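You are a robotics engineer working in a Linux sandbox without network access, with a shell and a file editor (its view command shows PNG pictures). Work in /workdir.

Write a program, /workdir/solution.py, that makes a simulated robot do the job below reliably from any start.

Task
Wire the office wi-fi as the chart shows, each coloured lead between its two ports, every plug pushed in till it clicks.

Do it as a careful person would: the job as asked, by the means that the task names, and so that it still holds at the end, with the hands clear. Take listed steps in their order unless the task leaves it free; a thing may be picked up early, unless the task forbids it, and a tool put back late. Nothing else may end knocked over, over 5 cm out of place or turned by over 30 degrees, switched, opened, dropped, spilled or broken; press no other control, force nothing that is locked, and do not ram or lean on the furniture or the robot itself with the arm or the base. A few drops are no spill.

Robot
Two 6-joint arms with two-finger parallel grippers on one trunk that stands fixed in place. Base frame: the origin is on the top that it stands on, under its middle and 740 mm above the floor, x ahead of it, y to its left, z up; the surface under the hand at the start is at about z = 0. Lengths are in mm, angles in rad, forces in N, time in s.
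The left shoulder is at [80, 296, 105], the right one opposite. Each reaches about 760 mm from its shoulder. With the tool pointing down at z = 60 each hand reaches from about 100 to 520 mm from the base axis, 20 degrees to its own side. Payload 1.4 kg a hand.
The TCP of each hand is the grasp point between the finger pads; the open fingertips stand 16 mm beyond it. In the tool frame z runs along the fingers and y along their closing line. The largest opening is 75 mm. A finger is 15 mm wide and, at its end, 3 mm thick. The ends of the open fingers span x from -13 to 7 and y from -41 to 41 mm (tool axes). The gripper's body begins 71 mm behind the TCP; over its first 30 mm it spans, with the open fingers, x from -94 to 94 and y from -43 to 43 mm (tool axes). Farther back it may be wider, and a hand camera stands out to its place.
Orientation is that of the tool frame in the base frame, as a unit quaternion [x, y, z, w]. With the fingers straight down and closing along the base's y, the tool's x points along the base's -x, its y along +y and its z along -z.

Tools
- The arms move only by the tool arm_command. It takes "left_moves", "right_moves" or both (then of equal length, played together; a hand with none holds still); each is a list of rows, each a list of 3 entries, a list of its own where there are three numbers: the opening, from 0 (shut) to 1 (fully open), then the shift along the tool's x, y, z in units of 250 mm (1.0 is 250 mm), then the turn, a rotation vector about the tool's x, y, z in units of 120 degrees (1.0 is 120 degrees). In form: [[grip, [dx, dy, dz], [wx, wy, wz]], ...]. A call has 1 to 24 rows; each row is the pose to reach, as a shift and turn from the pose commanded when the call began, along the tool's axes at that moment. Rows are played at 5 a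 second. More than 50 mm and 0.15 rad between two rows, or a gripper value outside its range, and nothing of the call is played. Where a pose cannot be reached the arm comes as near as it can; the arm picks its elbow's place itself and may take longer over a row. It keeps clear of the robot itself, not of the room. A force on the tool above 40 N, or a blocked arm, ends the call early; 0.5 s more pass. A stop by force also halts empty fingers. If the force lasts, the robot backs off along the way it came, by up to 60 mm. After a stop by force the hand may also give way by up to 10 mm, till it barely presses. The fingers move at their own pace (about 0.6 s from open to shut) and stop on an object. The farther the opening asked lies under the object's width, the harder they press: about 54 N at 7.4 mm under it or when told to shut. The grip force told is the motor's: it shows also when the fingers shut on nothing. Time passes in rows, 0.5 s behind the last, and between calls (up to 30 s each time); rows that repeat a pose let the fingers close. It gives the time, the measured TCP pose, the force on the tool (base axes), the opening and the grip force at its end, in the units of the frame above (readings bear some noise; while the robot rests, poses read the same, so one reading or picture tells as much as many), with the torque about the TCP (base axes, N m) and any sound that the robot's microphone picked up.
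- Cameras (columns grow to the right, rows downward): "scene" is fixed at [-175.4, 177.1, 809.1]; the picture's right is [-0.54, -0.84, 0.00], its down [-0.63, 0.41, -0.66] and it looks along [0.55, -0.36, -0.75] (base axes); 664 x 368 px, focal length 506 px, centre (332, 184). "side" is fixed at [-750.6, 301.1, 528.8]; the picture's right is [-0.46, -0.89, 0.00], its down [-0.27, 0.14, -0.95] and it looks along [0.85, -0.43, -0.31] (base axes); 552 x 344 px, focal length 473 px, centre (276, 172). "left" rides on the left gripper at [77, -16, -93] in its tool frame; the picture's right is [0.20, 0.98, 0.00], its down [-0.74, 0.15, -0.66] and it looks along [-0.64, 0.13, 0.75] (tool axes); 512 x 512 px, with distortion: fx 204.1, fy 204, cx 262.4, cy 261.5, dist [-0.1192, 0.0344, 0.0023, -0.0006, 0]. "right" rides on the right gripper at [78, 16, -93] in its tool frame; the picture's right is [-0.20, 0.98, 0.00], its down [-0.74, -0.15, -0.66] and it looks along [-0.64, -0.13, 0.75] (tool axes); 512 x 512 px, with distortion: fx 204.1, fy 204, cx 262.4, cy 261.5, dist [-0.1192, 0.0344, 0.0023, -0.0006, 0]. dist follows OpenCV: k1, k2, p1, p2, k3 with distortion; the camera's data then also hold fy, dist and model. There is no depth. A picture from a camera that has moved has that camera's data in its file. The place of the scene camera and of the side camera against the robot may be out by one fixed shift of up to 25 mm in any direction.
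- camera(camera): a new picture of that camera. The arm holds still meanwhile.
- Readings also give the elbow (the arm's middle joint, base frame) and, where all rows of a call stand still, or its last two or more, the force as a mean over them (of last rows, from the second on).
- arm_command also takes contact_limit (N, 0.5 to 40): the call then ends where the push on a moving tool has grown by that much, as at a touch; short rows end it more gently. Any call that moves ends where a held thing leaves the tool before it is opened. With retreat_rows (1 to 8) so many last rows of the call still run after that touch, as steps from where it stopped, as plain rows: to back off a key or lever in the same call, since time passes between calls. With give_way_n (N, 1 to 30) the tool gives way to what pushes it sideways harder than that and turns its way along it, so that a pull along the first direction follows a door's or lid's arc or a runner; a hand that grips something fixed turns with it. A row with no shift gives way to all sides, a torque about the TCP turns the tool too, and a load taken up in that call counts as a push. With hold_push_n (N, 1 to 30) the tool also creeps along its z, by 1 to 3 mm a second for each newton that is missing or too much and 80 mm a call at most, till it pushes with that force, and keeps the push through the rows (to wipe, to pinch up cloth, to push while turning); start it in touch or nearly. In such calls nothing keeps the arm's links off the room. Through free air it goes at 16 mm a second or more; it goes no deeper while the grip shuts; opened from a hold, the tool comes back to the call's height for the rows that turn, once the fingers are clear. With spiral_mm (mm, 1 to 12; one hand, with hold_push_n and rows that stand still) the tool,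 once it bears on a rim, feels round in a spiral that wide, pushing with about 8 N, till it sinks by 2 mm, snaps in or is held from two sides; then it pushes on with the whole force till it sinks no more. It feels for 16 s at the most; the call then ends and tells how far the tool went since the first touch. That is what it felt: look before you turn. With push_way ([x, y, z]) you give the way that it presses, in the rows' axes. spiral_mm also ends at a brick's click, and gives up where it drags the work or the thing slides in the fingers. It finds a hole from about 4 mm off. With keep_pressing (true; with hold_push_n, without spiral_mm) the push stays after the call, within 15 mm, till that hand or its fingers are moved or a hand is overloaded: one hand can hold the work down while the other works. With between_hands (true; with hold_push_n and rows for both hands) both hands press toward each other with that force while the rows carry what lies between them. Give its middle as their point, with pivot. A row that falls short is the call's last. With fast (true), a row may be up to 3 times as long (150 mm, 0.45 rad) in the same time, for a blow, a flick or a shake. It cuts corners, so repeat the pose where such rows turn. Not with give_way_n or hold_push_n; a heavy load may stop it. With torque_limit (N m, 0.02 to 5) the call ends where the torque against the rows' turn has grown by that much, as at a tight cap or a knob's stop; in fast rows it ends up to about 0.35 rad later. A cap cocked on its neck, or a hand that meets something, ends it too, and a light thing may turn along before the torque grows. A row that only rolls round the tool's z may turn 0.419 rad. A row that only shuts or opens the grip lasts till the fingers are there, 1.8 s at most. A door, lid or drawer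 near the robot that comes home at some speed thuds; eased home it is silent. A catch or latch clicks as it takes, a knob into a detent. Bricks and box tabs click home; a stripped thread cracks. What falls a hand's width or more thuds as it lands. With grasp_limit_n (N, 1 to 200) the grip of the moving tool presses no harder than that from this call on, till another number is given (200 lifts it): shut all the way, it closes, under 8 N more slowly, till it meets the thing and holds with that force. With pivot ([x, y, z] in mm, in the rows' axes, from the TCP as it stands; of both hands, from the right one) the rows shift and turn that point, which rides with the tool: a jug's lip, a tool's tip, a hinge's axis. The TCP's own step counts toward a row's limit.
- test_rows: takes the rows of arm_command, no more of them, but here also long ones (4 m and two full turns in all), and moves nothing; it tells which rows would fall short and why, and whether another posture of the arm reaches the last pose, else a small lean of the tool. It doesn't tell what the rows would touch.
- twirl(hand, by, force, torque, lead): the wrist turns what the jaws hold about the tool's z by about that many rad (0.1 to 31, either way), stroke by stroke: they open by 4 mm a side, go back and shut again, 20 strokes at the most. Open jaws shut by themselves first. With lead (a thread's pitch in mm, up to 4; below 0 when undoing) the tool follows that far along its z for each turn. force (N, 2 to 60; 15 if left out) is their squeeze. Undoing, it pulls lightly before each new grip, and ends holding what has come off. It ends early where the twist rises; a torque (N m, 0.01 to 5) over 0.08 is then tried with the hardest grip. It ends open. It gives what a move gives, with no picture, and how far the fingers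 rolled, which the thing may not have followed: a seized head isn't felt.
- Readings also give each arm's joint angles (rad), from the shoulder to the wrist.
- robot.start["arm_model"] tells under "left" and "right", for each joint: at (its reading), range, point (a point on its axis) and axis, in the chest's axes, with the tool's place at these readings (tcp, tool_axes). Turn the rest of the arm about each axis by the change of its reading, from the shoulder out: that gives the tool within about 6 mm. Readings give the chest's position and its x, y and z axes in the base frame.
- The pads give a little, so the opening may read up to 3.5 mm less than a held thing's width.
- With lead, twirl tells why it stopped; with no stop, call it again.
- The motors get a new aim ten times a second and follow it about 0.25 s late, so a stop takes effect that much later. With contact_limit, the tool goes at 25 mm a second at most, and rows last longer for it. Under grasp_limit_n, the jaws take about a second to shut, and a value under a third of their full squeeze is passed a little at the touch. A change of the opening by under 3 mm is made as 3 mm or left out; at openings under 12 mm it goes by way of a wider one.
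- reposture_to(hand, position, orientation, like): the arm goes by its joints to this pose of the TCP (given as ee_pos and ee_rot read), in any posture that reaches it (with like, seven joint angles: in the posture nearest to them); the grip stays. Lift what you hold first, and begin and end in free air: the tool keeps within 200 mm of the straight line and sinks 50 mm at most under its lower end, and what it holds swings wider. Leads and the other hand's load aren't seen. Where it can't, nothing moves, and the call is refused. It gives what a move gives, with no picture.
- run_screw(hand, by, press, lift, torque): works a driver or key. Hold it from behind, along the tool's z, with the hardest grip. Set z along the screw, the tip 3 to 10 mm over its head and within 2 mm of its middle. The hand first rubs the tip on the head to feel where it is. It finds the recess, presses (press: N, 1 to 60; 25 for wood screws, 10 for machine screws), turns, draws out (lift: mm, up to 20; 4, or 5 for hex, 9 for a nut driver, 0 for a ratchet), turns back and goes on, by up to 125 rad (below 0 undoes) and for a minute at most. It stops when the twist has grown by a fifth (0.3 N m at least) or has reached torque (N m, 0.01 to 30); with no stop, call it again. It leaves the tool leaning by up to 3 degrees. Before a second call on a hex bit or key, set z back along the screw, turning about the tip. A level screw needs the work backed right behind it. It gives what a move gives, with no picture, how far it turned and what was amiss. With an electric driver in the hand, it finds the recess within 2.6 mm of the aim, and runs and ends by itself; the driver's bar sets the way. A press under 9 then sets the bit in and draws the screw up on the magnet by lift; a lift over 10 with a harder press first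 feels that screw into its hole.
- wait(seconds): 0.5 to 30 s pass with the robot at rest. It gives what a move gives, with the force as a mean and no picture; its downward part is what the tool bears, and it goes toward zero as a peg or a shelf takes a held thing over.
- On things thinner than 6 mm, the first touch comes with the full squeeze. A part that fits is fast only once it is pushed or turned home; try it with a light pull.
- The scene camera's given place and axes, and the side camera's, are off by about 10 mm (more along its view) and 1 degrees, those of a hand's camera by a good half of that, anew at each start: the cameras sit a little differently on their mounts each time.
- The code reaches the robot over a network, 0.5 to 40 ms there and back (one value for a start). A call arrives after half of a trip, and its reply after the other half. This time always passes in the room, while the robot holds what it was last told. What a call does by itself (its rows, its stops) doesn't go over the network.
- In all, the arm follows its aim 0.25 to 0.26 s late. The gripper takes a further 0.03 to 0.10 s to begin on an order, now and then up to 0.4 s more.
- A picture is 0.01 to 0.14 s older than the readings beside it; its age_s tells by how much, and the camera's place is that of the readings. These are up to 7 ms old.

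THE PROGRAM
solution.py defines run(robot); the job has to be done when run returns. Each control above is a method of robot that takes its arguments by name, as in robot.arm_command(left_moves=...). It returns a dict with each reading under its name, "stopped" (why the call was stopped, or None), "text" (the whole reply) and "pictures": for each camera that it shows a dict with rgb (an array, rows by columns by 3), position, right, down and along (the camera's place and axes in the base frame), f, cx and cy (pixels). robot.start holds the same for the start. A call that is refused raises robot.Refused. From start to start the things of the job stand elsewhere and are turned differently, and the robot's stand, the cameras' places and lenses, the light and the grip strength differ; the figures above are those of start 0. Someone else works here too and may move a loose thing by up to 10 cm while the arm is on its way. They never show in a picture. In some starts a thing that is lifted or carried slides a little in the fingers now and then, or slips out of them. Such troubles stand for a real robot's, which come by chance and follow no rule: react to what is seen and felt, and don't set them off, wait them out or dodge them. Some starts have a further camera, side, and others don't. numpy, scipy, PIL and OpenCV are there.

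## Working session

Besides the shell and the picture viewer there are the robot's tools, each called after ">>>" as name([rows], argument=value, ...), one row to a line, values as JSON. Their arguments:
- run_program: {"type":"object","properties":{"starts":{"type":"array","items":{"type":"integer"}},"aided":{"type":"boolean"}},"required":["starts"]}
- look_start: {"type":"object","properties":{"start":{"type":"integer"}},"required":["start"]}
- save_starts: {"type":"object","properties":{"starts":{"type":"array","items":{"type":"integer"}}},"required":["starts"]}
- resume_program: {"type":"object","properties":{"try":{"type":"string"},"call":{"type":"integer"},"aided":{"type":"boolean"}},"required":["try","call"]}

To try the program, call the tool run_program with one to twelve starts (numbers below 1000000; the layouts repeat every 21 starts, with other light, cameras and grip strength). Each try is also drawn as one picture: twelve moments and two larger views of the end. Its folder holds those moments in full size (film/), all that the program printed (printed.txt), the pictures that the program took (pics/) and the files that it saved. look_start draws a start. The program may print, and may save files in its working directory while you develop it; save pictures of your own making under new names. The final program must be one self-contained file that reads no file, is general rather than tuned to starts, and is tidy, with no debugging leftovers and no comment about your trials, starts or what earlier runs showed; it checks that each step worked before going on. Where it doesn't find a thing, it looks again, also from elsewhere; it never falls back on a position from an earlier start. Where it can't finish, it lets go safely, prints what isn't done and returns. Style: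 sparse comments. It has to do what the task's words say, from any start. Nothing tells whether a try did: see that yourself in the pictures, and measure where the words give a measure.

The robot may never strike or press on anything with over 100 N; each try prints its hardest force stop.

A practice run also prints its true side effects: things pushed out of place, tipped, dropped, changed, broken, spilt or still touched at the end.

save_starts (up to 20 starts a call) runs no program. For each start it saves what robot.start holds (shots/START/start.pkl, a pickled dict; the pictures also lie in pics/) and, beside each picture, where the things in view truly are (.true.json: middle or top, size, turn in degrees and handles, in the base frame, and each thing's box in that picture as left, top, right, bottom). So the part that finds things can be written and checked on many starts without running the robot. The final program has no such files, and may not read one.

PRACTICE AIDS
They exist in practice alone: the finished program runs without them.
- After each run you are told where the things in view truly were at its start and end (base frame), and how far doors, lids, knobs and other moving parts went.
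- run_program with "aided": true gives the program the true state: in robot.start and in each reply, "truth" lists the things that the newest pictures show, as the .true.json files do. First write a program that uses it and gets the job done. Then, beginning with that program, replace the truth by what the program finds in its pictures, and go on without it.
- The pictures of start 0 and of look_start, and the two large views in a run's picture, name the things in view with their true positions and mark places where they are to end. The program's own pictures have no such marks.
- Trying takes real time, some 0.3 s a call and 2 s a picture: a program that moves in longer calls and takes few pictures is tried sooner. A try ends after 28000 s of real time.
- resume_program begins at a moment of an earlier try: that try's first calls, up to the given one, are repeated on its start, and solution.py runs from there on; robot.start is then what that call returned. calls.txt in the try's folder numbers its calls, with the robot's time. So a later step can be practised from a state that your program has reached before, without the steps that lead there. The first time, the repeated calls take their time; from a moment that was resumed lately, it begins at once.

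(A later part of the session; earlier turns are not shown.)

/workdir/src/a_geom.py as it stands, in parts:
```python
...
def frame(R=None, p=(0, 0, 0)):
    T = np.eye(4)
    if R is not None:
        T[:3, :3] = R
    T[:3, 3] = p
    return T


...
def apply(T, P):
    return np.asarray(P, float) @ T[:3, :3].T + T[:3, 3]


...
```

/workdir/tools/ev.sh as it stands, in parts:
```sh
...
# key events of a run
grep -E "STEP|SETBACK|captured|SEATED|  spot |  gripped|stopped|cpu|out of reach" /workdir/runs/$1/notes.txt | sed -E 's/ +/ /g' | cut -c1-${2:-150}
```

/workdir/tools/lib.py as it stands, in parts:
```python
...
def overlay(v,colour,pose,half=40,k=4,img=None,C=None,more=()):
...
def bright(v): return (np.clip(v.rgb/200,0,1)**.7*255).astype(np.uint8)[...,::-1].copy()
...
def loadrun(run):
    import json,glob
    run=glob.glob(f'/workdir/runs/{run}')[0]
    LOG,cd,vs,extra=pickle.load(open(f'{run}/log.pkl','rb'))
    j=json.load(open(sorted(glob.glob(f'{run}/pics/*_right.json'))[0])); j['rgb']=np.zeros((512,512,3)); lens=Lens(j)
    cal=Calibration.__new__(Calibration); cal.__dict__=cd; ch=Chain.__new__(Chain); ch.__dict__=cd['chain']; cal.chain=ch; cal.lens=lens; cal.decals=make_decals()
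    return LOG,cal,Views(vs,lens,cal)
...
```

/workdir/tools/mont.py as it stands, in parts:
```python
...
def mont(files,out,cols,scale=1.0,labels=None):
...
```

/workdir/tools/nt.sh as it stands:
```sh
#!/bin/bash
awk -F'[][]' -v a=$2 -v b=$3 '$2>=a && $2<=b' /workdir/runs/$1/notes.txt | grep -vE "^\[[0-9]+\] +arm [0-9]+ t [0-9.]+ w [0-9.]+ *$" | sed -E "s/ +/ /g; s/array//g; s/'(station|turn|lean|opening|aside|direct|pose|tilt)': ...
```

>>> run_program(starts=[0,1,2,3,4,5], aided=true)

```text
start 0: the program ran to its end; ended at 324 s after 209 calls; force stops 0; side effects: none; picture: runs/011_start0/film.png
truly, at the start (base frame, mm): red lead middle [160.0, -60.0, 4.0]; red plug middle [162.0, -197.0, 6.0], turned -173.0 degrees; red plug middle [200.0, -191.0, 6.0], turned -170.0 degrees; yellow lead middle [118.0, -87.0, 5.0]; yellow plug middle [241.0, -104.0, 7.0], turned -91.0 degrees; yellow plug middle [228.0, -77.0, 6.0], turned -104.0 degrees; blue lead middle [488.0, -296.0, 3.0]; blue plug middle [394.0, -252.0, 6.0], turned 80.0 degrees; blue plug middle [400.0, -214.0, 6.0], turned 80.0 degrees; green lead middle [337.0, -316.0, 3.0]; green plug middle [279.0, -189.0, 6.0], turned 17.0 degrees; green plug middle [315.0, -178.0, 6.0], turned 17.0 degrees; wiring chart middle [519.0, 33.0, 163.0], turned -42.0 degrees
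truly, at the end (base frame, mm): red lead middle [141.0, -76.0, 23.0]; red plug middle [300.0, -88.0, 38.0], turned -45.0 degrees; red plug middle [132.0, 80.0, 38.0], turned -40.0 degrees; yellow lead middle [126.0, -64.0, 17.0]; yellow plug middle [231.0, -28.0, 9.0], turned -95.0 degrees; yellow plug middle [217.0, -2.0, 38.0], turned -46.0 degrees; blue lead middle [447.0, -278.0, 13.0]; blue plug middle [328.0, -247.0, 6.0], turned 100.0 degrees; blue plug middle [500.0, -285.0, 38.0], turned -45.0 degrees; green lead middle [412.0, -414.0, 10.0]; green plug middle [293.0, -254.0, 6.0], turned 28.0 degrees; green plug middle [592.0, -377.0, 38.0], turned -45.0 degrees; wiring chart middle [519.0, 33.0, 163.0], turned -42.0 degrees
Not done: router WAN, router LAN 1, router LAN 2

start 1: the program ran to its end; ended at 322 s after 179 calls; force stops 0; side effects: none; picture: runs/011_start1/film.png
truly, at the start (base frame, mm): red lead middle [149.0, -175.0, 3.0]; red plug middle [254.0, -262.0, 6.0], turned -122.0 degrees; red plug middle [274.0, -230.0, 6.0], turned -122.0 degrees; yellow lead middle [142.0, -18.0, 3.0]; yellow plug middle [225.0, -104.0, 6.0], turned -127.0 degrees; yellow plug middle [248.0, -74.0, 6.0], turned -127.0 degrees; blue lead middle [484.0, -303.0, 3.0]; blue plug middle [386.0, -242.0, 6.0], turned 57.0 degrees; blue plug middle [407.0, -210.0, 6.0], turned 57.0 degrees; green lead middle [397.0, -445.0, 3.0]; green plug middle [312.0, -334.0, 6.0], turned 29.0 degrees; green plug middle [346.0, -316.0, 6.0], turned 29.0 degrees; wiring chart middle [532.0, 14.0, 163.0], turned -44.0 degrees
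truly, at the end (base frame, mm): red lead middle [136.0, -93.0, 19.0]; red plug middle [300.0, -88.0, 38.0], turned -45.0 degrees; red plug middle [131.0, 82.0, 38.0], turned -46.0 degrees; yellow lead middle [194.0, -127.0, 21.0]; yellow plug middle [339.0, -124.0, 38.0], turned -46.0 degrees; yellow plug middle [217.0, -2.0, 38.0], turned -45.0 degrees; blue lead middle [366.0, -306.0, 3.0]; blue plug middle [333.0, -191.0, 6.0], turned 13.0 degrees; blue plug middle [394.0, -188.0, 6.0], turned 10.0 degrees; green lead middle [419.0, -374.0, 19.0]; green plug middle [415.0, -201.0, 38.0], turned -45.0 degrees; green plug middle [592.0, -377.0, 38.0], turned -45.0 degrees; wiring chart middle [532.0, 14.0, 163.0], turned -44.0 degrees
Not done: router LAN 1, access point LAN

start 2: the program ran to its end; ended at 396 s after 220 calls; force stops 0; side effects: none; picture: runs/011_start2/film.png
truly, at the start (base frame, mm): red lead middle [118.0, -159.0, 3.0]; red plug middle [188.0, -277.0, 6.0], turned -142.0 degrees; red plug middle [218.0, -254.0, 6.0], turned -142.0 degrees; yellow lead middle [182.0, -120.0, 3.0]; yellow plug middle [271.0, -199.0, 6.0], turned -122.0 degrees; yellow plug middle [291.0, -166.0, 6.0], turned -122.0 degrees; blue lead middle [465.0, -284.0, 3.0]; blue plug middle [376.0, -210.0, 6.0], turned 49.0 degrees; blue plug middle [401.0, -182.0, 6.0], turned 49.0 degrees; green lead middle [479.0, -460.0, 3.0]; green plug middle [367.0, -379.0, 6.0], turned 46.0 degrees; green plug middle [393.0, -352.0, 6.0], turned 46.0 degrees; wiring chart middle [505.0, 54.0, 163.0], turned -43.0 degrees
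truly, at the end (base frame, mm): red lead middle [59.0, -99.0, 13.0]; red plug middle [183.0, -257.0, 6.0], turned -130.0 degrees; red plug middle [131.0, 81.0, 39.0], turned -47.0 degrees; yellow lead middle [201.0, -140.0, 20.0]; yellow plug middle [339.0, -125.0, 38.0], turned -45.0 degrees; yellow plug middle [217.0, -2.0, 38.0], turned -45.0 degrees; blue lead middle [309.0, -260.0, 11.0]; blue plug middle [378.0, -163.0, 38.0], turned -45.0 degrees; blue plug middle [384.0, -185.0, 6.0], turned -11.0 degrees; green lead middle [419.0, -374.0, 19.0]; green plug middle [416.0, -201.0, 38.0], turned -45.0 degrees; green plug middle [592.0, -377.0, 38.0], turned -45.0 degrees; wiring chart middle [505.0, 54.0, 163.0], turned -43.0 degrees
Not done: router 12 V IN, access point LAN

start 3: the program ran to its end; ended at 373 s after 220 calls; force stops 0; side effects: none; picture: runs/011_start3/film.png
truly, at the start (base frame, mm): red lead middle [191.0, -141.0, 4.0]; red plug middle [219.0, -277.0, 6.0], turned -164.0 degrees; red plug middle [245.0, -263.0, 6.0], turned -163.0 degrees; yellow lead middle [208.0, -54.0, 5.0]; yellow plug middle [281.0, -140.0, 6.0], turned -128.0 degrees; yellow plug middle [302.0, -131.0, 6.0], turned -138.0 degrees; blue lead middle [471.0, -288.0, 3.0]; blue plug middle [380.0, -217.0, 6.0], turned 51.0 degrees; blue plug middle [404.0, -187.0, 6.0], turned 51.0 degrees; green lead middle [445.0, -407.0, 3.0]; green plug middle [323.0, -342.0, 6.0], turned 54.0 degrees; green plug middle [345.0, -311.0, 6.0], turned 54.0 degrees; wiring chart middle [541.0, 17.0, 163.0], turned -45.0 degrees
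truly, at the end (base frame, mm): red lead middle [135.0, -81.0, 31.0]; red plug middle [300.0, -88.0, 38.0], turned -175.0 degrees; red plug middle [131.0, 81.0, 38.0], turned 137.0 degrees; yellow lead middle [252.0, -198.0, 11.0]; yellow plug middle [340.0, -125.0, 38.0], turned -42.0 degrees; yellow plug middle [360.0, -163.0, 6.0], turned -80.0 degrees; blue lead middle [317.0, -258.0, 20.0]; blue plug middle [378.0, -162.0, 38.0], turned -45.0 degrees; blue plug middle [408.0, -367.0, 8.0], turned -117.0 degrees; green lead middle [418.0, -373.0, 18.0]; green plug middle [416.0, -200.0, 38.0], turned -45.0 degrees; green plug middle [592.0, -376.0, 38.0], turned -47.0 degrees; wiring chart middle [541.0, 17.0, 163.0], turned -45.0 degrees
Not done: fibre modem LAN, access point LAN

start 4: the program ran to its end; ended at 839 s after 396 calls; force stops 0; side effects: none; picture: runs/011_start4/film.png
truly, at the start (base frame, mm): red lead middle [173.0, -73.0, 4.0]; red plug middle [186.0, -211.0, 7.0], turned -168.0 degrees; red plug middle [215.0, -201.0, 7.0], turned -172.0 degrees; yellow lead middle [153.0, -132.0, 5.0]; yellow plug middle [269.0, -168.0, 6.0], turned -99.0 degrees; yellow plug middle [269.0, -130.0, 7.0], turned -101.0 degrees; blue lead middle [469.0, -287.0, 4.0]; blue plug middle [369.0, -224.0, 6.0], turned 54.0 degrees; blue plug middle [392.0, -194.0, 6.0], turned 54.0 degrees; green lead middle [441.0, -352.0, 3.0]; green plug middle [322.0, -281.0, 6.0], turned 51.0 degrees; green plug middle [346.0, -251.0, 6.0], turned 51.0 degrees; wiring chart middle [498.0, 46.0, 163.0], turned -47.0 degrees
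truly, at the end (base frame, mm): red lead middle [145.0, -82.0, 18.0]; red plug middle [300.0, -88.0, 38.0], turned -45.0 degrees; yellow lead middle [185.0, -102.0, 19.0]; yellow plug middle [339.0, -124.0, 38.0], turned -47.0 degrees; yellow plug middle [199.0, 9.0, 10.0], turned -110.0 degrees; blue lead middle [360.0, -298.0, 21.0]; blue plug middle [378.0, -162.0, 38.0], turned -45.0 degrees; blue plug middle [500.0, -285.0, 38.0], turned -45.0 degrees; green lead middle [419.0, -374.0, 18.0]; green plug middle [416.0, -200.0, 38.0], turned -45.0 degrees; green plug middle [592.0, -376.0, 38.0], turned -45.0 degrees; wiring chart middle [498.0, 46.0, 163.0], turned -47.0 degrees
solution.py:628: RuntimeWarning: All-NaN slice encountered
  top = np.array([np.nanmedian(view.values(rgb[..., k], np.dstack([x, y, 0 * x]))) for k in range(3)])
All four leads are plugged in.

start 5: the program ran to its end; ended at 435 s after 279 calls; force stops 0; side effects: none; picture: runs/011_start5/film.png
truly, at the start (base frame, mm): red lead middle [138.0, -120.0, 3.0]; red plug middle [215.0, -234.0, 6.0], turned -138.0 degrees; red plug middle [243.0, -209.0, 6.0], turned -138.0 degrees; yellow lead middle [193.0, -20.0, 3.0]; yellow plug middle [267.0, -112.0, 6.0], turned -134.0 degrees; yellow plug middle [294.0, -85.0, 6.0], turned -134.0 degrees; blue lead middle [516.0, -377.0, 3.0]; blue plug middle [415.0, -314.0, 6.0], turned 49.0 degrees; blue plug middle [440.0, -285.0, 6.0], turned 49.0 degrees; green lead middle [332.0, -430.0, 3.0]; green plug middle [264.0, -309.0, 6.0], turned 21.0 degrees; green plug middle [299.0, -295.0, 6.0], turned 21.0 degrees; wiring chart middle [541.0, 17.0, 163.0], turned -45.0 degrees
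truly, at the end (base frame, mm): red lead middle [133.0, -89.0, 17.0]; red plug middle [300.0, -88.0, 38.0], turned -45.0 degrees; red plug middle [132.0, 81.0, 38.0], turned -43.0 degrees; yellow lead middle [180.0, -52.0, 33.0]; yellow plug middle [338.0, -124.0, 38.0], turned -49.0 degrees; yellow plug middle [165.0, 60.0, 11.0], turned -113.0 degrees; blue lead middle [379.0, -354.0, 3.0]; blue plug middle [363.0, -235.0, 6.0], turned 0.0 degrees; blue plug middle [382.0, -239.0, 6.0], turned 8.0 degrees; green lead middle [419.0, -375.0, 18.0]; green plug middle [416.0, -201.0, 38.0], turned -45.0 degrees; green plug middle [592.0, -377.0, 37.0], turned -46.0 degrees; wiring chart middle [541.0, 17.0, 163.0], turned -45.0 degrees
Not done: fibre modem LAN, router LAN 1, access point LAN
```

```bash
cd /workdir; for s in 0 1 2; do echo == $s; grep -E "STEP|SETBACK|captured|SEATED|  spot |stopped|cpu|out of reach|REFUSED|OFF" runs/011_start$s/notes.txt | sed -E 's/ +/ /g' | cut -c1-110; done
```

```text
== 0
[11] STEP yellow
[23] captured yellow fibre modem LAN try 0
[24] SEATED yellow fibre modem LAN 24 (0, 0)
[27] STEP red
[40] captured red power unit 12 V OUT try 0
[41] SEATED red power unit 12 V OUT 24 (0, 0)
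[44] STEP yellow
[53] spot [-133.53 -62.64] yaw 15 swing -82 rests 15 cost 0.06
[58] STEP yellow
[67] spot [-136.64 -58.83] yaw 16 swing -81 rests 16 cost 0.01
[73] STEP yellow
[81] spot [-137.14 -56.42] yaw 17 swing -81 rests 17 cost 0.03
[86] STEP yellow
[94] spot [-137.68 -55.96] yaw 18 swing -80 rests 18 cost 0.04
[100] STEP red
[113] captured red router 12 V IN try 0
[114] arm 23 t 172.2 w 11.0 heard: snap stopped in row 12 (right hand): the arm was blocked; the commanded pos
[115] SEATED red router 12 V IN 24 (0, 0)
[118] STEP green
[130] captured green print server LAN try 0
[131] SEATED green print server LAN 24 (0, 0)
[134] STEP blue
[139] SETBACK blue the fingers met something on their way down
[141] STEP blue
[146] SETBACK blue the fingers met something on their way down
[148] STEP blue
[156] spot [ 215.52 -152.73] yaw -44 swing -103 rests -74 cost 1.18
[161] STEP blue
[176] captured blue access point LAN try 1
[177] SEATED blue access point LAN 24 (0, 0)
[180] STEP green
[185] SETBACK green the fingers met something on their way down
[187] STEP green
[192] SETBACK green the fingers met something on their way down
[194] STEP green
[199] SETBACK green the fingers met something on their way down
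[201] STEP green
[206] SETBACK green the fingers met something on their way down
[209] cpu 32.253061699
== 1
[11] STEP yellow
[24] captured yellow fibre modem LAN try 0
[25] SEATED yellow fibre modem LAN 24 (0, 0)
[28] STEP red
[41] captured red power unit 12 V OUT try 0
[42] SEATED red power unit 12 V OUT 24 (0, 0)
[45] STEP yellow
[56] captured yellow router WAN try 0
[57] arm 18 t 105.2 w 12.8 heard: snap stopped in row 9 (right hand): the arm was blocked; the commanded pose 
[58] SEATED yellow router WAN 24 (0, 0)
[61] STEP red
[75] captured red router 12 V IN try 0
[76] arm 18 t 132.8 w 10.9 heard: snap stopped in row 9 (right hand): the arm was blocked; the commanded pose 
[77] SEATED red router 12 V IN 24 (0, 0)
[80] STEP green
[99] captured green print server LAN try 3
[102] SEATED green print server LAN 26 (0, -3.5)
[105] STEP blue
[113] spot [ 14.75 -62.41] yaw -232 swing 99 rests -193 cost 0.94
[119] STEP blue
[121] SETBACK blue no room for the hand
[123] STEP blue
[125] SETBACK blue no room for the hand
[127] STEP blue
[129] SETBACK blue no room for the hand
[131] STEP green
[140] spot [178.33 -93.88] yaw 123 swing 82 rests 123 cost 0.27
[146] STEP green
[165] captured green router LAN 2 try 3
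[167] arm 23 t 301.1 w 13.0 stopped in row 13 (right hand): the arm was blocked; the commanded pose is now the
[170] arm 23 t 309.3 w 13.0 stopped in row 13 (right hand): the arm was blocked; the commanded pose is now the
[172] arm 23 t 313.1 w 13.0 stopped in row 13 (right hand): the arm was blocked; the commanded pose is now the
[174] arm 23 t 316.8 w 13.0 heard: snap stopped in row 13 (right hand): the arm was blocked (hand on something
[175] SEATED green router LAN 2 28 (0, 7)
[179] cpu 28.600848869
== 2
[11] STEP yellow
[23] captured yellow fibre modem LAN try 0
[24] SEATED yellow fibre modem LAN 24 (0, 0)
[27] STEP red
[57] SETBACK red the socket was not found
[57] spot [-258.85 -85. ] yaw 99 swing -45 rests 80 cost 0.3
[63] STEP red
[75] captured red power unit 12 V OUT try 0
[76] SEATED red power unit 12 V OUT 24 (0, 0)
[79] STEP yellow
[91] captured yellow router WAN try 0
[92] arm 18 t 194.8 w 12.7 heard: snap stopped in row 8 (right hand): the arm was blocked; the commanded pose 
[93] SEATED yellow router WAN 24 (0, 0)
[96] STEP red
[99] arm 15 t 203.5 w 27.9 right hand out of reach, approached as far as the arm can: row 14 (row 14: the arm 
[100] SETBACK red the arm was stopped on its way
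[102] STEP red
[105] arm 17 t 214.5 w 27.9 right hand out of reach, approached as far as the arm can: row 16 (row 16: the arm
[106] SETBACK red the arm was stopped on its way
[108] STEP red
[111] arm 17 t 225.4 w 27.9 right hand out of reach, approached as far as the arm can: row 16 (row 16: the arm
[112] SETBACK red the arm was stopped on its way
[114] STEP red
[117] arm 17 t 236.4 w 27.9 right hand out of reach, approached as far as the arm can: row 16 (row 16: the arm
[118] SETBACK red the arm was stopped on its way
[120] STEP green
[128] spot [ 52.42 -91.06] yaw 112 swing 92 rests 151 cost 0.79
[133] STEP green
[146] captured green print server LAN try 0
[148] SEATED green print server LAN 26 (0, 3.5)
[151] STEP blue
[164] captured blue router LAN 1 try 0
[165] arm 18 t 322.4 w 13.0 heard: snap stopped in row 9 (right hand): the arm was blocked; the commanded pose
[166] SEATED blue router LAN 1 24 (0, 0)
[169] STEP blue
[171] SETBACK blue no room for the hand
[173] STEP blue
[175] SETBACK blue no room for the hand
[177] STEP blue
[179] SETBACK blue no room for the hand
[181] STEP green
[197] spot [ 61.15 -125.66] yaw 117 swing 83 rests 137 cost 0.3
[203] STEP green
[215] captured green router LAN 2 try 0
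[216] SEATED green router LAN 2 24 (0, 0)
[220] cpu 36.381136549
```

```bash
cd /workdir; for s in 3 4 5; do echo == $s; grep -E "STEP|SETBACK|captured|SEATED|  spot |stopped|cpu|out of reach|REFUSED|OFF" runs/011_start$s/notes.txt | sed -E 's/ +/ /g' | cut -c1-110; done
```

```text
== 3
[11] STEP yellow
[23] captured yellow router WAN try 0
[24] arm 18 t 44.8 w 12.9 heard: snap stopped in row 9 (right hand): the arm was blocked; the commanded pose i
[25] SEATED yellow router WAN 24 (0, 0)
[28] STEP red
[41] captured red power unit 12 V OUT try 0
[42] SEATED red power unit 12 V OUT 24 (0, 0)
[45] STEP yellow
[53] spot [ 12.09 -84.63] yaw 25 swing -43 rests 25 cost 0.22
[54] OFF [-2.47 6.52 -3.77 -0.03 0. 0.02]
[57] STEP yellow
[59] SETBACK yellow no room for the hand
[61] STEP yellow
[63] SETBACK yellow no room for the hand
[65] STEP yellow
[67] SETBACK yellow no room for the hand
[69] STEP red
[82] captured red router 12 V IN try 0
[83] arm 18 t 133.3 w 10.8 heard: snap stopped in row 9 (right hand): the arm was blocked; the commanded pose 
[84] SEATED red router 12 V IN 24 (0, 0)
[87] STEP green
[95] spot [ 34.93 -96.69] yaw 116 swing 92 rests 155 cost 0.65
[100] STEP green
[112] captured green print server LAN try 0
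[114] SEATED green print server LAN 26 (0, 3.5)
[117] STEP blue
[130] captured blue router LAN 1 try 0
[131] SEATED blue router LAN 1 24 (0, 0)
[134] STEP blue
[136] SETBACK blue no room for the hand
[138] STEP blue
[140] SETBACK blue no room for the hand
[142] STEP blue
[144] SETBACK blue no room for the hand
[146] STEP green
[157] spot [ 46.46 -109.48] yaw 132 swing 84 rests 142 cost 0.26
[163] STEP green
[168] SETBACK green the fingers met something on their way down
[169] arm 2 t 260.2 w 24.8 stopped in row 2 (right hand): the held thing left the tool; the commanded pose is 
[171] STEP green
[179] spot [ 31.05 -83.37] yaw 137 swing 83 rests 147 cost 0.37
[185] STEP green
[215] captured green router LAN 2 try 7
[216] SEATED green router LAN 2 24 (0, 0)
[220] cpu 33.886705537
== 4
[11] STEP yellow
[23] captured yellow fibre modem LAN try 0
[24] arm 18 t 43.3 w 12.8 stopped in row 9 (right hand): the arm was blocked; the commanded pose is now the me
[26] arm 23 t 47.0 w 12.8 stopped in row 12 (right hand): the arm was blocked; the commanded pose is now the m
[28] arm 24 t 51.0 w 12.8 heard: snap stopped in row 14 (right hand): the arm was blocked; the commanded pose 
[29] SEATED yellow fibre modem LAN 26 (0, -3.5)
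[32] STEP red
[63] SETBACK red the socket was not found
[63] spot [-214.31 -85. ] yaw 72 swing -54 rests 62 cost 1.12
[69] STEP red
[73] SETBACK red the plug is not where it was seen
[75] STEP red
[103] arm 14 t 233.0 w 11.2 stopped in row 14 (right hand): the arm was blocked; the commanded pose is now the
[121] SETBACK red the socket was not found
[121] spot [-183.88 -70. ] yaw 52 swing -57 rests 52 cost 0.47
[122] OFF [-52.4 31.83 -22.97 -0.11 -0.19 0.17]
[125] STEP red
[126] OFF [-36.15 -6.66 -31.28 0.02 -0.25 0.12]
[127] SETBACK red no room for the hand
[129] STEP yellow
[130] OFF [-23.99 -0.06 -21.86 -0.04 -0.23 0.13]
[132] OFF [-31.85 -12.3 -41.44 -0.01 -0.24 0.12]
[134] OFF [-32.05 -6.37 -24.35 0.03 -0.24 0.12]
[136] OFF [-39.08 -15.04 -38.51 0.07 -0.24 0.09]
[138] OFF [-17.62 27.29 3.58 -0.13 -0.19 0.14]
[140] OFF [-25.71 -2.59 -20.69 0.02 -0.24 0.13]
[142] arm 15 t 315.5 w 28.0 right hand out of reach, approached as far as the arm can: row 15 (row 15: joint 6
[143] SETBACK yellow the arm was stopped on its way
[145] STEP yellow
[179] SETBACK yellow the socket was not found
[179] spot [ 2.49 -85. ] yaw 79 swing 11 rests 79 cost 0.08
[185] STEP yellow
[197] captured yellow router WAN try 0
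[198] SEATED yellow router WAN 24 (0, 0)
[201] STEP red
[213] captured red power unit 12 V OUT try 0
[214] SEATED red power unit 12 V OUT 24 (0, 0)
[217] STEP red
[231] captured red router 12 V IN try 0
[232] arm 18 t 498.7 w 10.8 heard: snap stopped in row 8 (right hand): the arm was blocked; the commanded pose
[233] SEATED red router 12 V IN 24 (0, 0)
[236] STEP green
[244] spot [ -6.97 -83.17] yaw -239 swing 89 rests -200 cost 0.49
[249] STEP green
[263] captured green print server LAN try 1
[273] SETBACK green the plug did not click
[273] spot [330.31 -85. ] yaw 89 swing 60 rests 89 cost 0.09
[278] STEP green
[291] captured green print server LAN try 0
[292] SEATED green print server LAN 24 (0, 0)
[295] STEP blue
[330] SETBACK blue the socket was not found
[330] spot [ 12.17 -85. ] yaw 96 swing 29 rests 96 cost 0.05
[336] STEP blue
[348] captured blue access point LAN try 0
[349] SEATED blue access point LAN 24 (0, 0)
[352] STEP blue
[364] captured blue router LAN 1 try 0
[365] SEATED blue router LAN 1 24 (0, 0)
[368] STEP green
[391] captured green router LAN 2 try 5
[392] SEATED green router LAN 2 24 (0, 0)
[396] cpu 49.322004003
== 5
[11] STEP yellow
[23] captured yellow router WAN try 0
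[24] arm 18 t 46.9 w 12.9 heard: snap stopped in row 9 (right hand): the arm was blocked; the commanded pose i
[25] SEATED yellow router WAN 24 (0, 0)
[28] STEP red
[42] captured red power unit 12 V OUT try 0
[43] SEATED red power unit 12 V OUT 24 (0, 0)
[46] STEP yellow
[76] SETBACK yellow no loose plug found
[78] STEP yellow
[107] OFF [-4.54 3.35 5.61 -0.02 -0.01 -0. ]
[108] SETBACK yellow no loose plug found
[110] STEP yellow
[140] SETBACK yellow no loose plug found
[142] STEP yellow
[171] OFF [-4.48 2.78 5.96 -0.02 -0.02 0. ]
[172] SETBACK yellow no loose plug found
[174] STEP red
[187] captured red router 12 V IN try 0
[188] arm 18 t 277.9 w 10.9 heard: snap stopped in row 9 (right hand): the arm was blocked; the commanded pose
[189] SEATED red router 12 V IN 24 (0, 0)
[192] STEP green
[206] captured green print server LAN try 1
[209] SEATED green print server LAN 26 (0, -3.5)
[212] STEP blue
[220] spot [ 85.51 -70.23] yaw -248 swing 106 rests -200 cost 1.1
[224] STEP blue
[229] SETBACK blue the fingers met something on their way down
[231] STEP blue
[236] SETBACK blue the fingers met something on their way down
[238] STEP blue
[243] SETBACK blue the fingers met something on their way down
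[245] STEP green
[254] spot [ 54.92 -137.46] yaw 105 swing 83 rests 134 cost 0.26
[260] STEP green
[274] captured green router LAN 2 try 1
[275] SEATED green router LAN 2 24 (0, 0)
[279] cpu 52.378452698
```

```bash
cd /workdir; tools/nt.sh 011_start0 44 72 220; tools/nt.sh 011_start0 134 147 220
```

```text
[44] STEP yellow
[44] travel [-93.22 -25.5 95. 92.78 10. -0. ] routes 4 wanted 6.0 spare 4.4
[46] view 15 marks 10 tool [-94.61 -25.52 95.48 92.72 10.28 0.07] res [0.05 0.39 0. ]
[46] found yellow near [-112.43 -69.04] [([ 0.02, -149.26, -46.66, 5.91, 25.32])]
[46] option [-149.26 -46.66 5.91] 25 router WAN 0.2 {True, 0, -16, 29, 0, 35.27272727272727, 0, 0}
[46] travel [-157.81 -48.07 50.8 9.32 29. 0. ] routes 1 wanted 4.8 spare 2.0
[48] view 16 marks 1 tool [-157.98 -47.38 52.39 9.26 28.54 0.39] res [ 0.16 -0.15 0.37]
[48] refit [-148.53 -47.64 6.88] [21.54 5.15 0.7 ] doubt 0.17
[52] gripped [ -8.63 3.57 11.98 -15.54 29.02 0.49] asked [ -8.32 2.39 12.7 -16. 29. 0. ] width 17.0
[53] view 17 marks 1 tool [-156.75 -46.53 19.01 6.02 23.97 -0.9 ] res [ 0.24 0.17 -0.02]
[53] spot [-133.53 -62.64] yaw 15 swing -82 rests 15 cost 0.06
[53] travel [-141.86 -64.86 33.08 14.95 29.02 0. ] routes 1 wanted 10 spare 8.1
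[58] STEP yellow
[58] travel [-106.56 -23.36 95. 82.09 10. -0. ] routes 1 wanted 10 spare 4.6
[60] view 18 marks 9 tool [-106.49 -24.61 94.67 82.28 9.85 0.06] res [-0.18 -0.03 0.32]
[60] found yellow near [-133.53 -62.64] [([ 0.01, -137.33, -60.36, 10.64, 15.95])]
[60] option [-137.33 -60.36 10.64] 16 router WAN 0.0 {True, 0, 0, 33, 0, 28.0, 0, 0}
[60] travel [-146.59 -63.01 50.53 15.95 33. 0. ] routes 1 wanted 10 spare 4.1
[62] view 19 marks 2 tool [-145.94 -62.76 50.15 15.92 32.68 -0.09] res [-0.3 0.15 -0.17]
[62] refit [-136.64 -58.83 7.37] [16.46 5.78 0.75] doubt 0.09
[66] gripped [-9.41 -0.24 11.3 0.15 33.11 0.29] asked [-9.63 0. 12.43 -0. 33. 0. ] width 16.8
[67] view 20 marks 1 tool [-143.9 -62.04 19.43 16.62 27.27 0.32] res [ 0.09 -0.35 -0.2 ]
[67] spot [-136.64 -58.83] yaw 16 swing -81 rests 16 cost 0.01
[67] travel [-145.67 -61.49 32.4 16.46 33.11 0. ] routes 1 wanted 10 spare 9.5
[134] STEP blue
[134] travel [125.68 -11.92 120. 71.36 10. 0. ] routes 2 wanted 10 spare 7.9
[136] view 37 marks 9 tool [125.5 -9.73 119.83 71.75 10.68 -0.3 ] res [-0.28 0.07 0.16]
[136] found blue near [ 91.93 -45.65] [([ 0.04, 79.88, -33.04, 6.4 , -146.54]), ([ 0.04, 101.69, -64.39, 6.05, -145.25])]
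[136] option [ 79.88 -33.04 6.4 ] -147 access point LAN 0.51 {False, 0, 180, 20, 0, 22, 2, 0}
[136] option [101.69 -64.39 6.05] -145 router LAN 1 0.41 {False, 0, 180, 0, 0, 28, 0, 0}
[136] travel [ 75.69 -38.2 51.09 33.46 20. 0. ] routes 2 wanted -1.0 spare 2.0
[138] view 38 marks 5 tool [ 76.75 -39.45 52.14 33.42 20.37 0.25] res [ 0.42 -0.05 0.21]
[138] refit [ 81.63 -31.95 6.11] [-145.72 -0.22 0.64] doubt 0.08
[139] SETBACK blue the fingers met something on their way down
[141] STEP blue
[141] travel [138.52 -48.92 75. 26.23 10. 0. ] routes 1 wanted -0.5 spare 3.5
[143] view 39 marks 5 tool [139.55 -49.63 74.4 25.84 10.64 -0.18] res [ 0.33 0.11 -0.03]
[143] found blue near [ 90.78 -48.71] [([ 0.04, 102.72, -64.21, 4.63, -144. ]), ([ 0.05, 80.49, -32.9 , 5.9 , -145.78])]
[143] option [ 80.49 -32.9 5.9 ] -146 access point LAN 0.64 {False, 0, 180, 20, 10, 28, 0, 0}
[143] option [102.72 -64.21 4.63] -144 router LAN 1 0.42 {False, 0, 180, 0, 0, 28, 0, 0}
[143] travel [102.15 -64.62 50.4 36. 0. 0. ] routes 1 wanted 10 spare 4.5
[145] view 40 marks 5 tool [106.02 -64.75 52.73 35.25 0.84 -0.06] res [ 0.17 -0.37 -0.11]
[145] refit [102.63 -63.9 6.05] [-144.89 0.97 5.24] doubt 0.03
[146] SETBACK blue the fingers met something on their way down
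```

View /workdir/runs/011_start0/film.png

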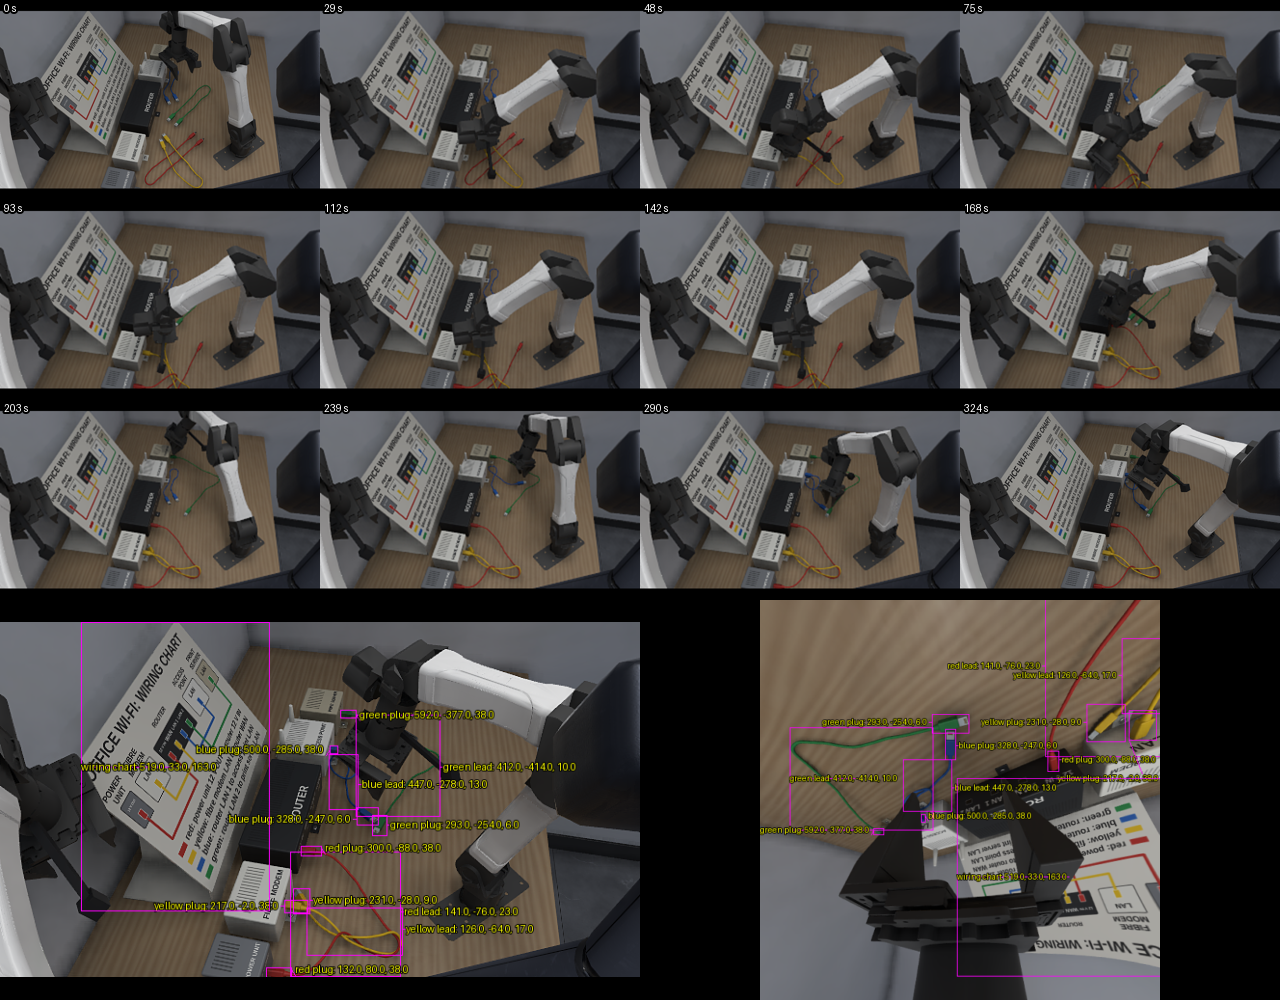

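```bash
cd /workdir/tools; cat mont.py; cat > vw.py <<'E'
from lib import *
# vw.py RUN i,j,k [crop]
LOG,cal,V=loadrun(sys.argv[1]); ids=[int(a) for a in sys.argv[2].split(',')]
ims=[]
for i in ids:
    im=bright(V[i])
    if len(sys.argv)>3:
        y0,y1,x0,x1,k=map(float,sys.argv[3].split(',')); im=cv2.resize(im[int(y0):int(y1),int(x0):int(x1)],None,fx=k,fy=k,interpolation=cv2.INTER_CUBIC)
    cv2.putText(im,str(i),(5,18),0,0.6,(255,255,255),2); ims.append(im)
n=min(len(ids),max(1,1560//ims[0].shape[1]))
while len(ims)%n: ims.append(ims[0]*0)
cv2.imwrite('/workdir/view/a.png',np.vstack([np.hstack(ims[k:k+n]) for k in range(0,len(ims),n)]))
E
python vw.py 011_start0 15,16,17,18,19,20 80,400,90,430,1.5
```

```text
import sys,cv2,numpy as np
def mont(files,out,cols,scale=1.0,labels=None):
    ims=[cv2.imread(f) if isinstance(f,str) else f for f in files]
    ims=[cv2.resize(i,None,fx=scale,fy=scale,interpolation=cv2.INTER_CUBIC if scale>1 else cv2.INTER_AREA) for i in ims]
    h=max(i.shape[0] for i in ims);w=max(i.shape[1] for i in ims)
    rows=(len(ims)+cols-1)//cols
    M=np.zeros((rows*h,cols*w,3),np.uint8)
    for k,i in enumerate(ims):
        if labels: cv2.putText(i,str(labels[k]),(4,16),0,0.55,(0,255,255),2)
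        M[k//cols*h:k//cols*h+i.shape[0],k%cols*w:k%cols*w+i.shape[1]]=i
    cv2.imwrite(out,M)
if __name__=='__main__':
    mont(sys.argv[4:],sys.argv[1],int(sys.argv[2]),float(sys.argv[3]),[f.split('/')[-1][:-4] for f in sys.argv[4:]])
```

View /workdir/view/a.png

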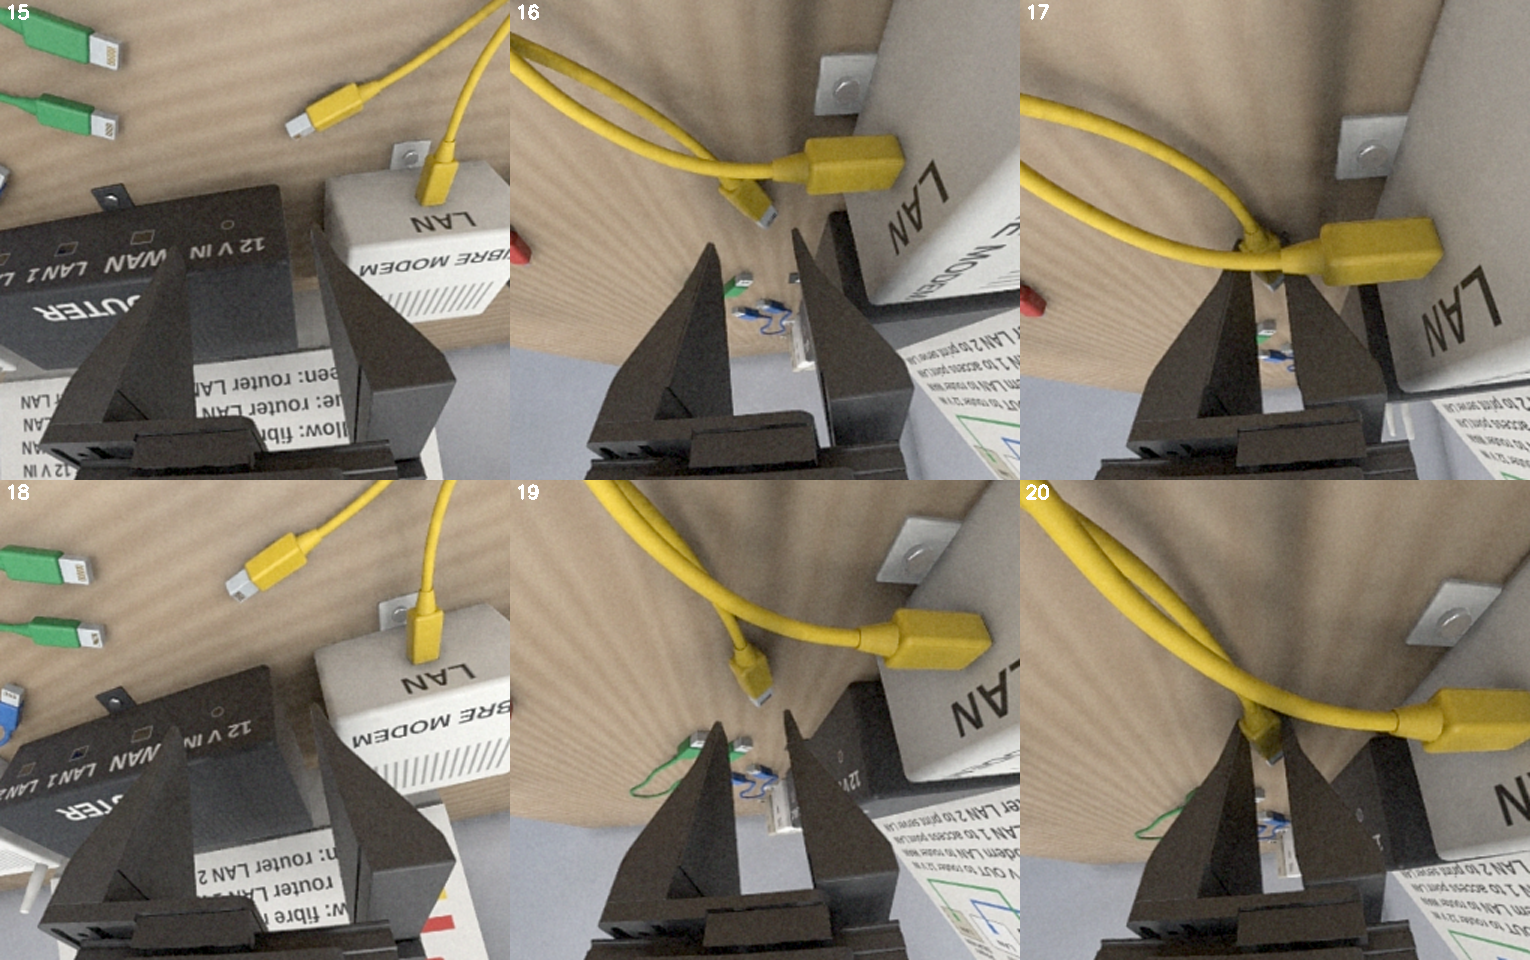

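```bash
cd /workdir/tools; cat > zp.py <<'E'
from lib import *
# zp.py RUN colour i,j,k : zoom on plugs found
LOG,cal,V=loadrun(sys.argv[1]); c=sys.argv[2]; ims=[]
for i in map(int,sys.argv[3].split(',')):
    v=V[i]
    for t in v.truth or []:
        if t['name']==c+' plug':
            p=apply(v.base,t['centre'])
            if p[2]<25:
                im=overlay(v,c,frame(None,p),half=32,k=6,more=None); cv2.putText(im,f"{i} tilt {t.get('tilt')} z {t['centre'][2]}",(5,18),0,0.6,(255,255,255),2); ims.append(im)
mont(ims,'/workdir/view/a.png',4)
print(t)
E
python zp.py 011_start0 yellow 15,16,18,19,21,22,24,25
```

```text
{'name': 'wiring chart', 'centre': [519.0, 33.0, 163.0], 'size': [420.0, 183.0, 325.0], 'yaw': -42.0, 'tilt': 0, 'foot_top_z': [0.0, 325.0]}
```

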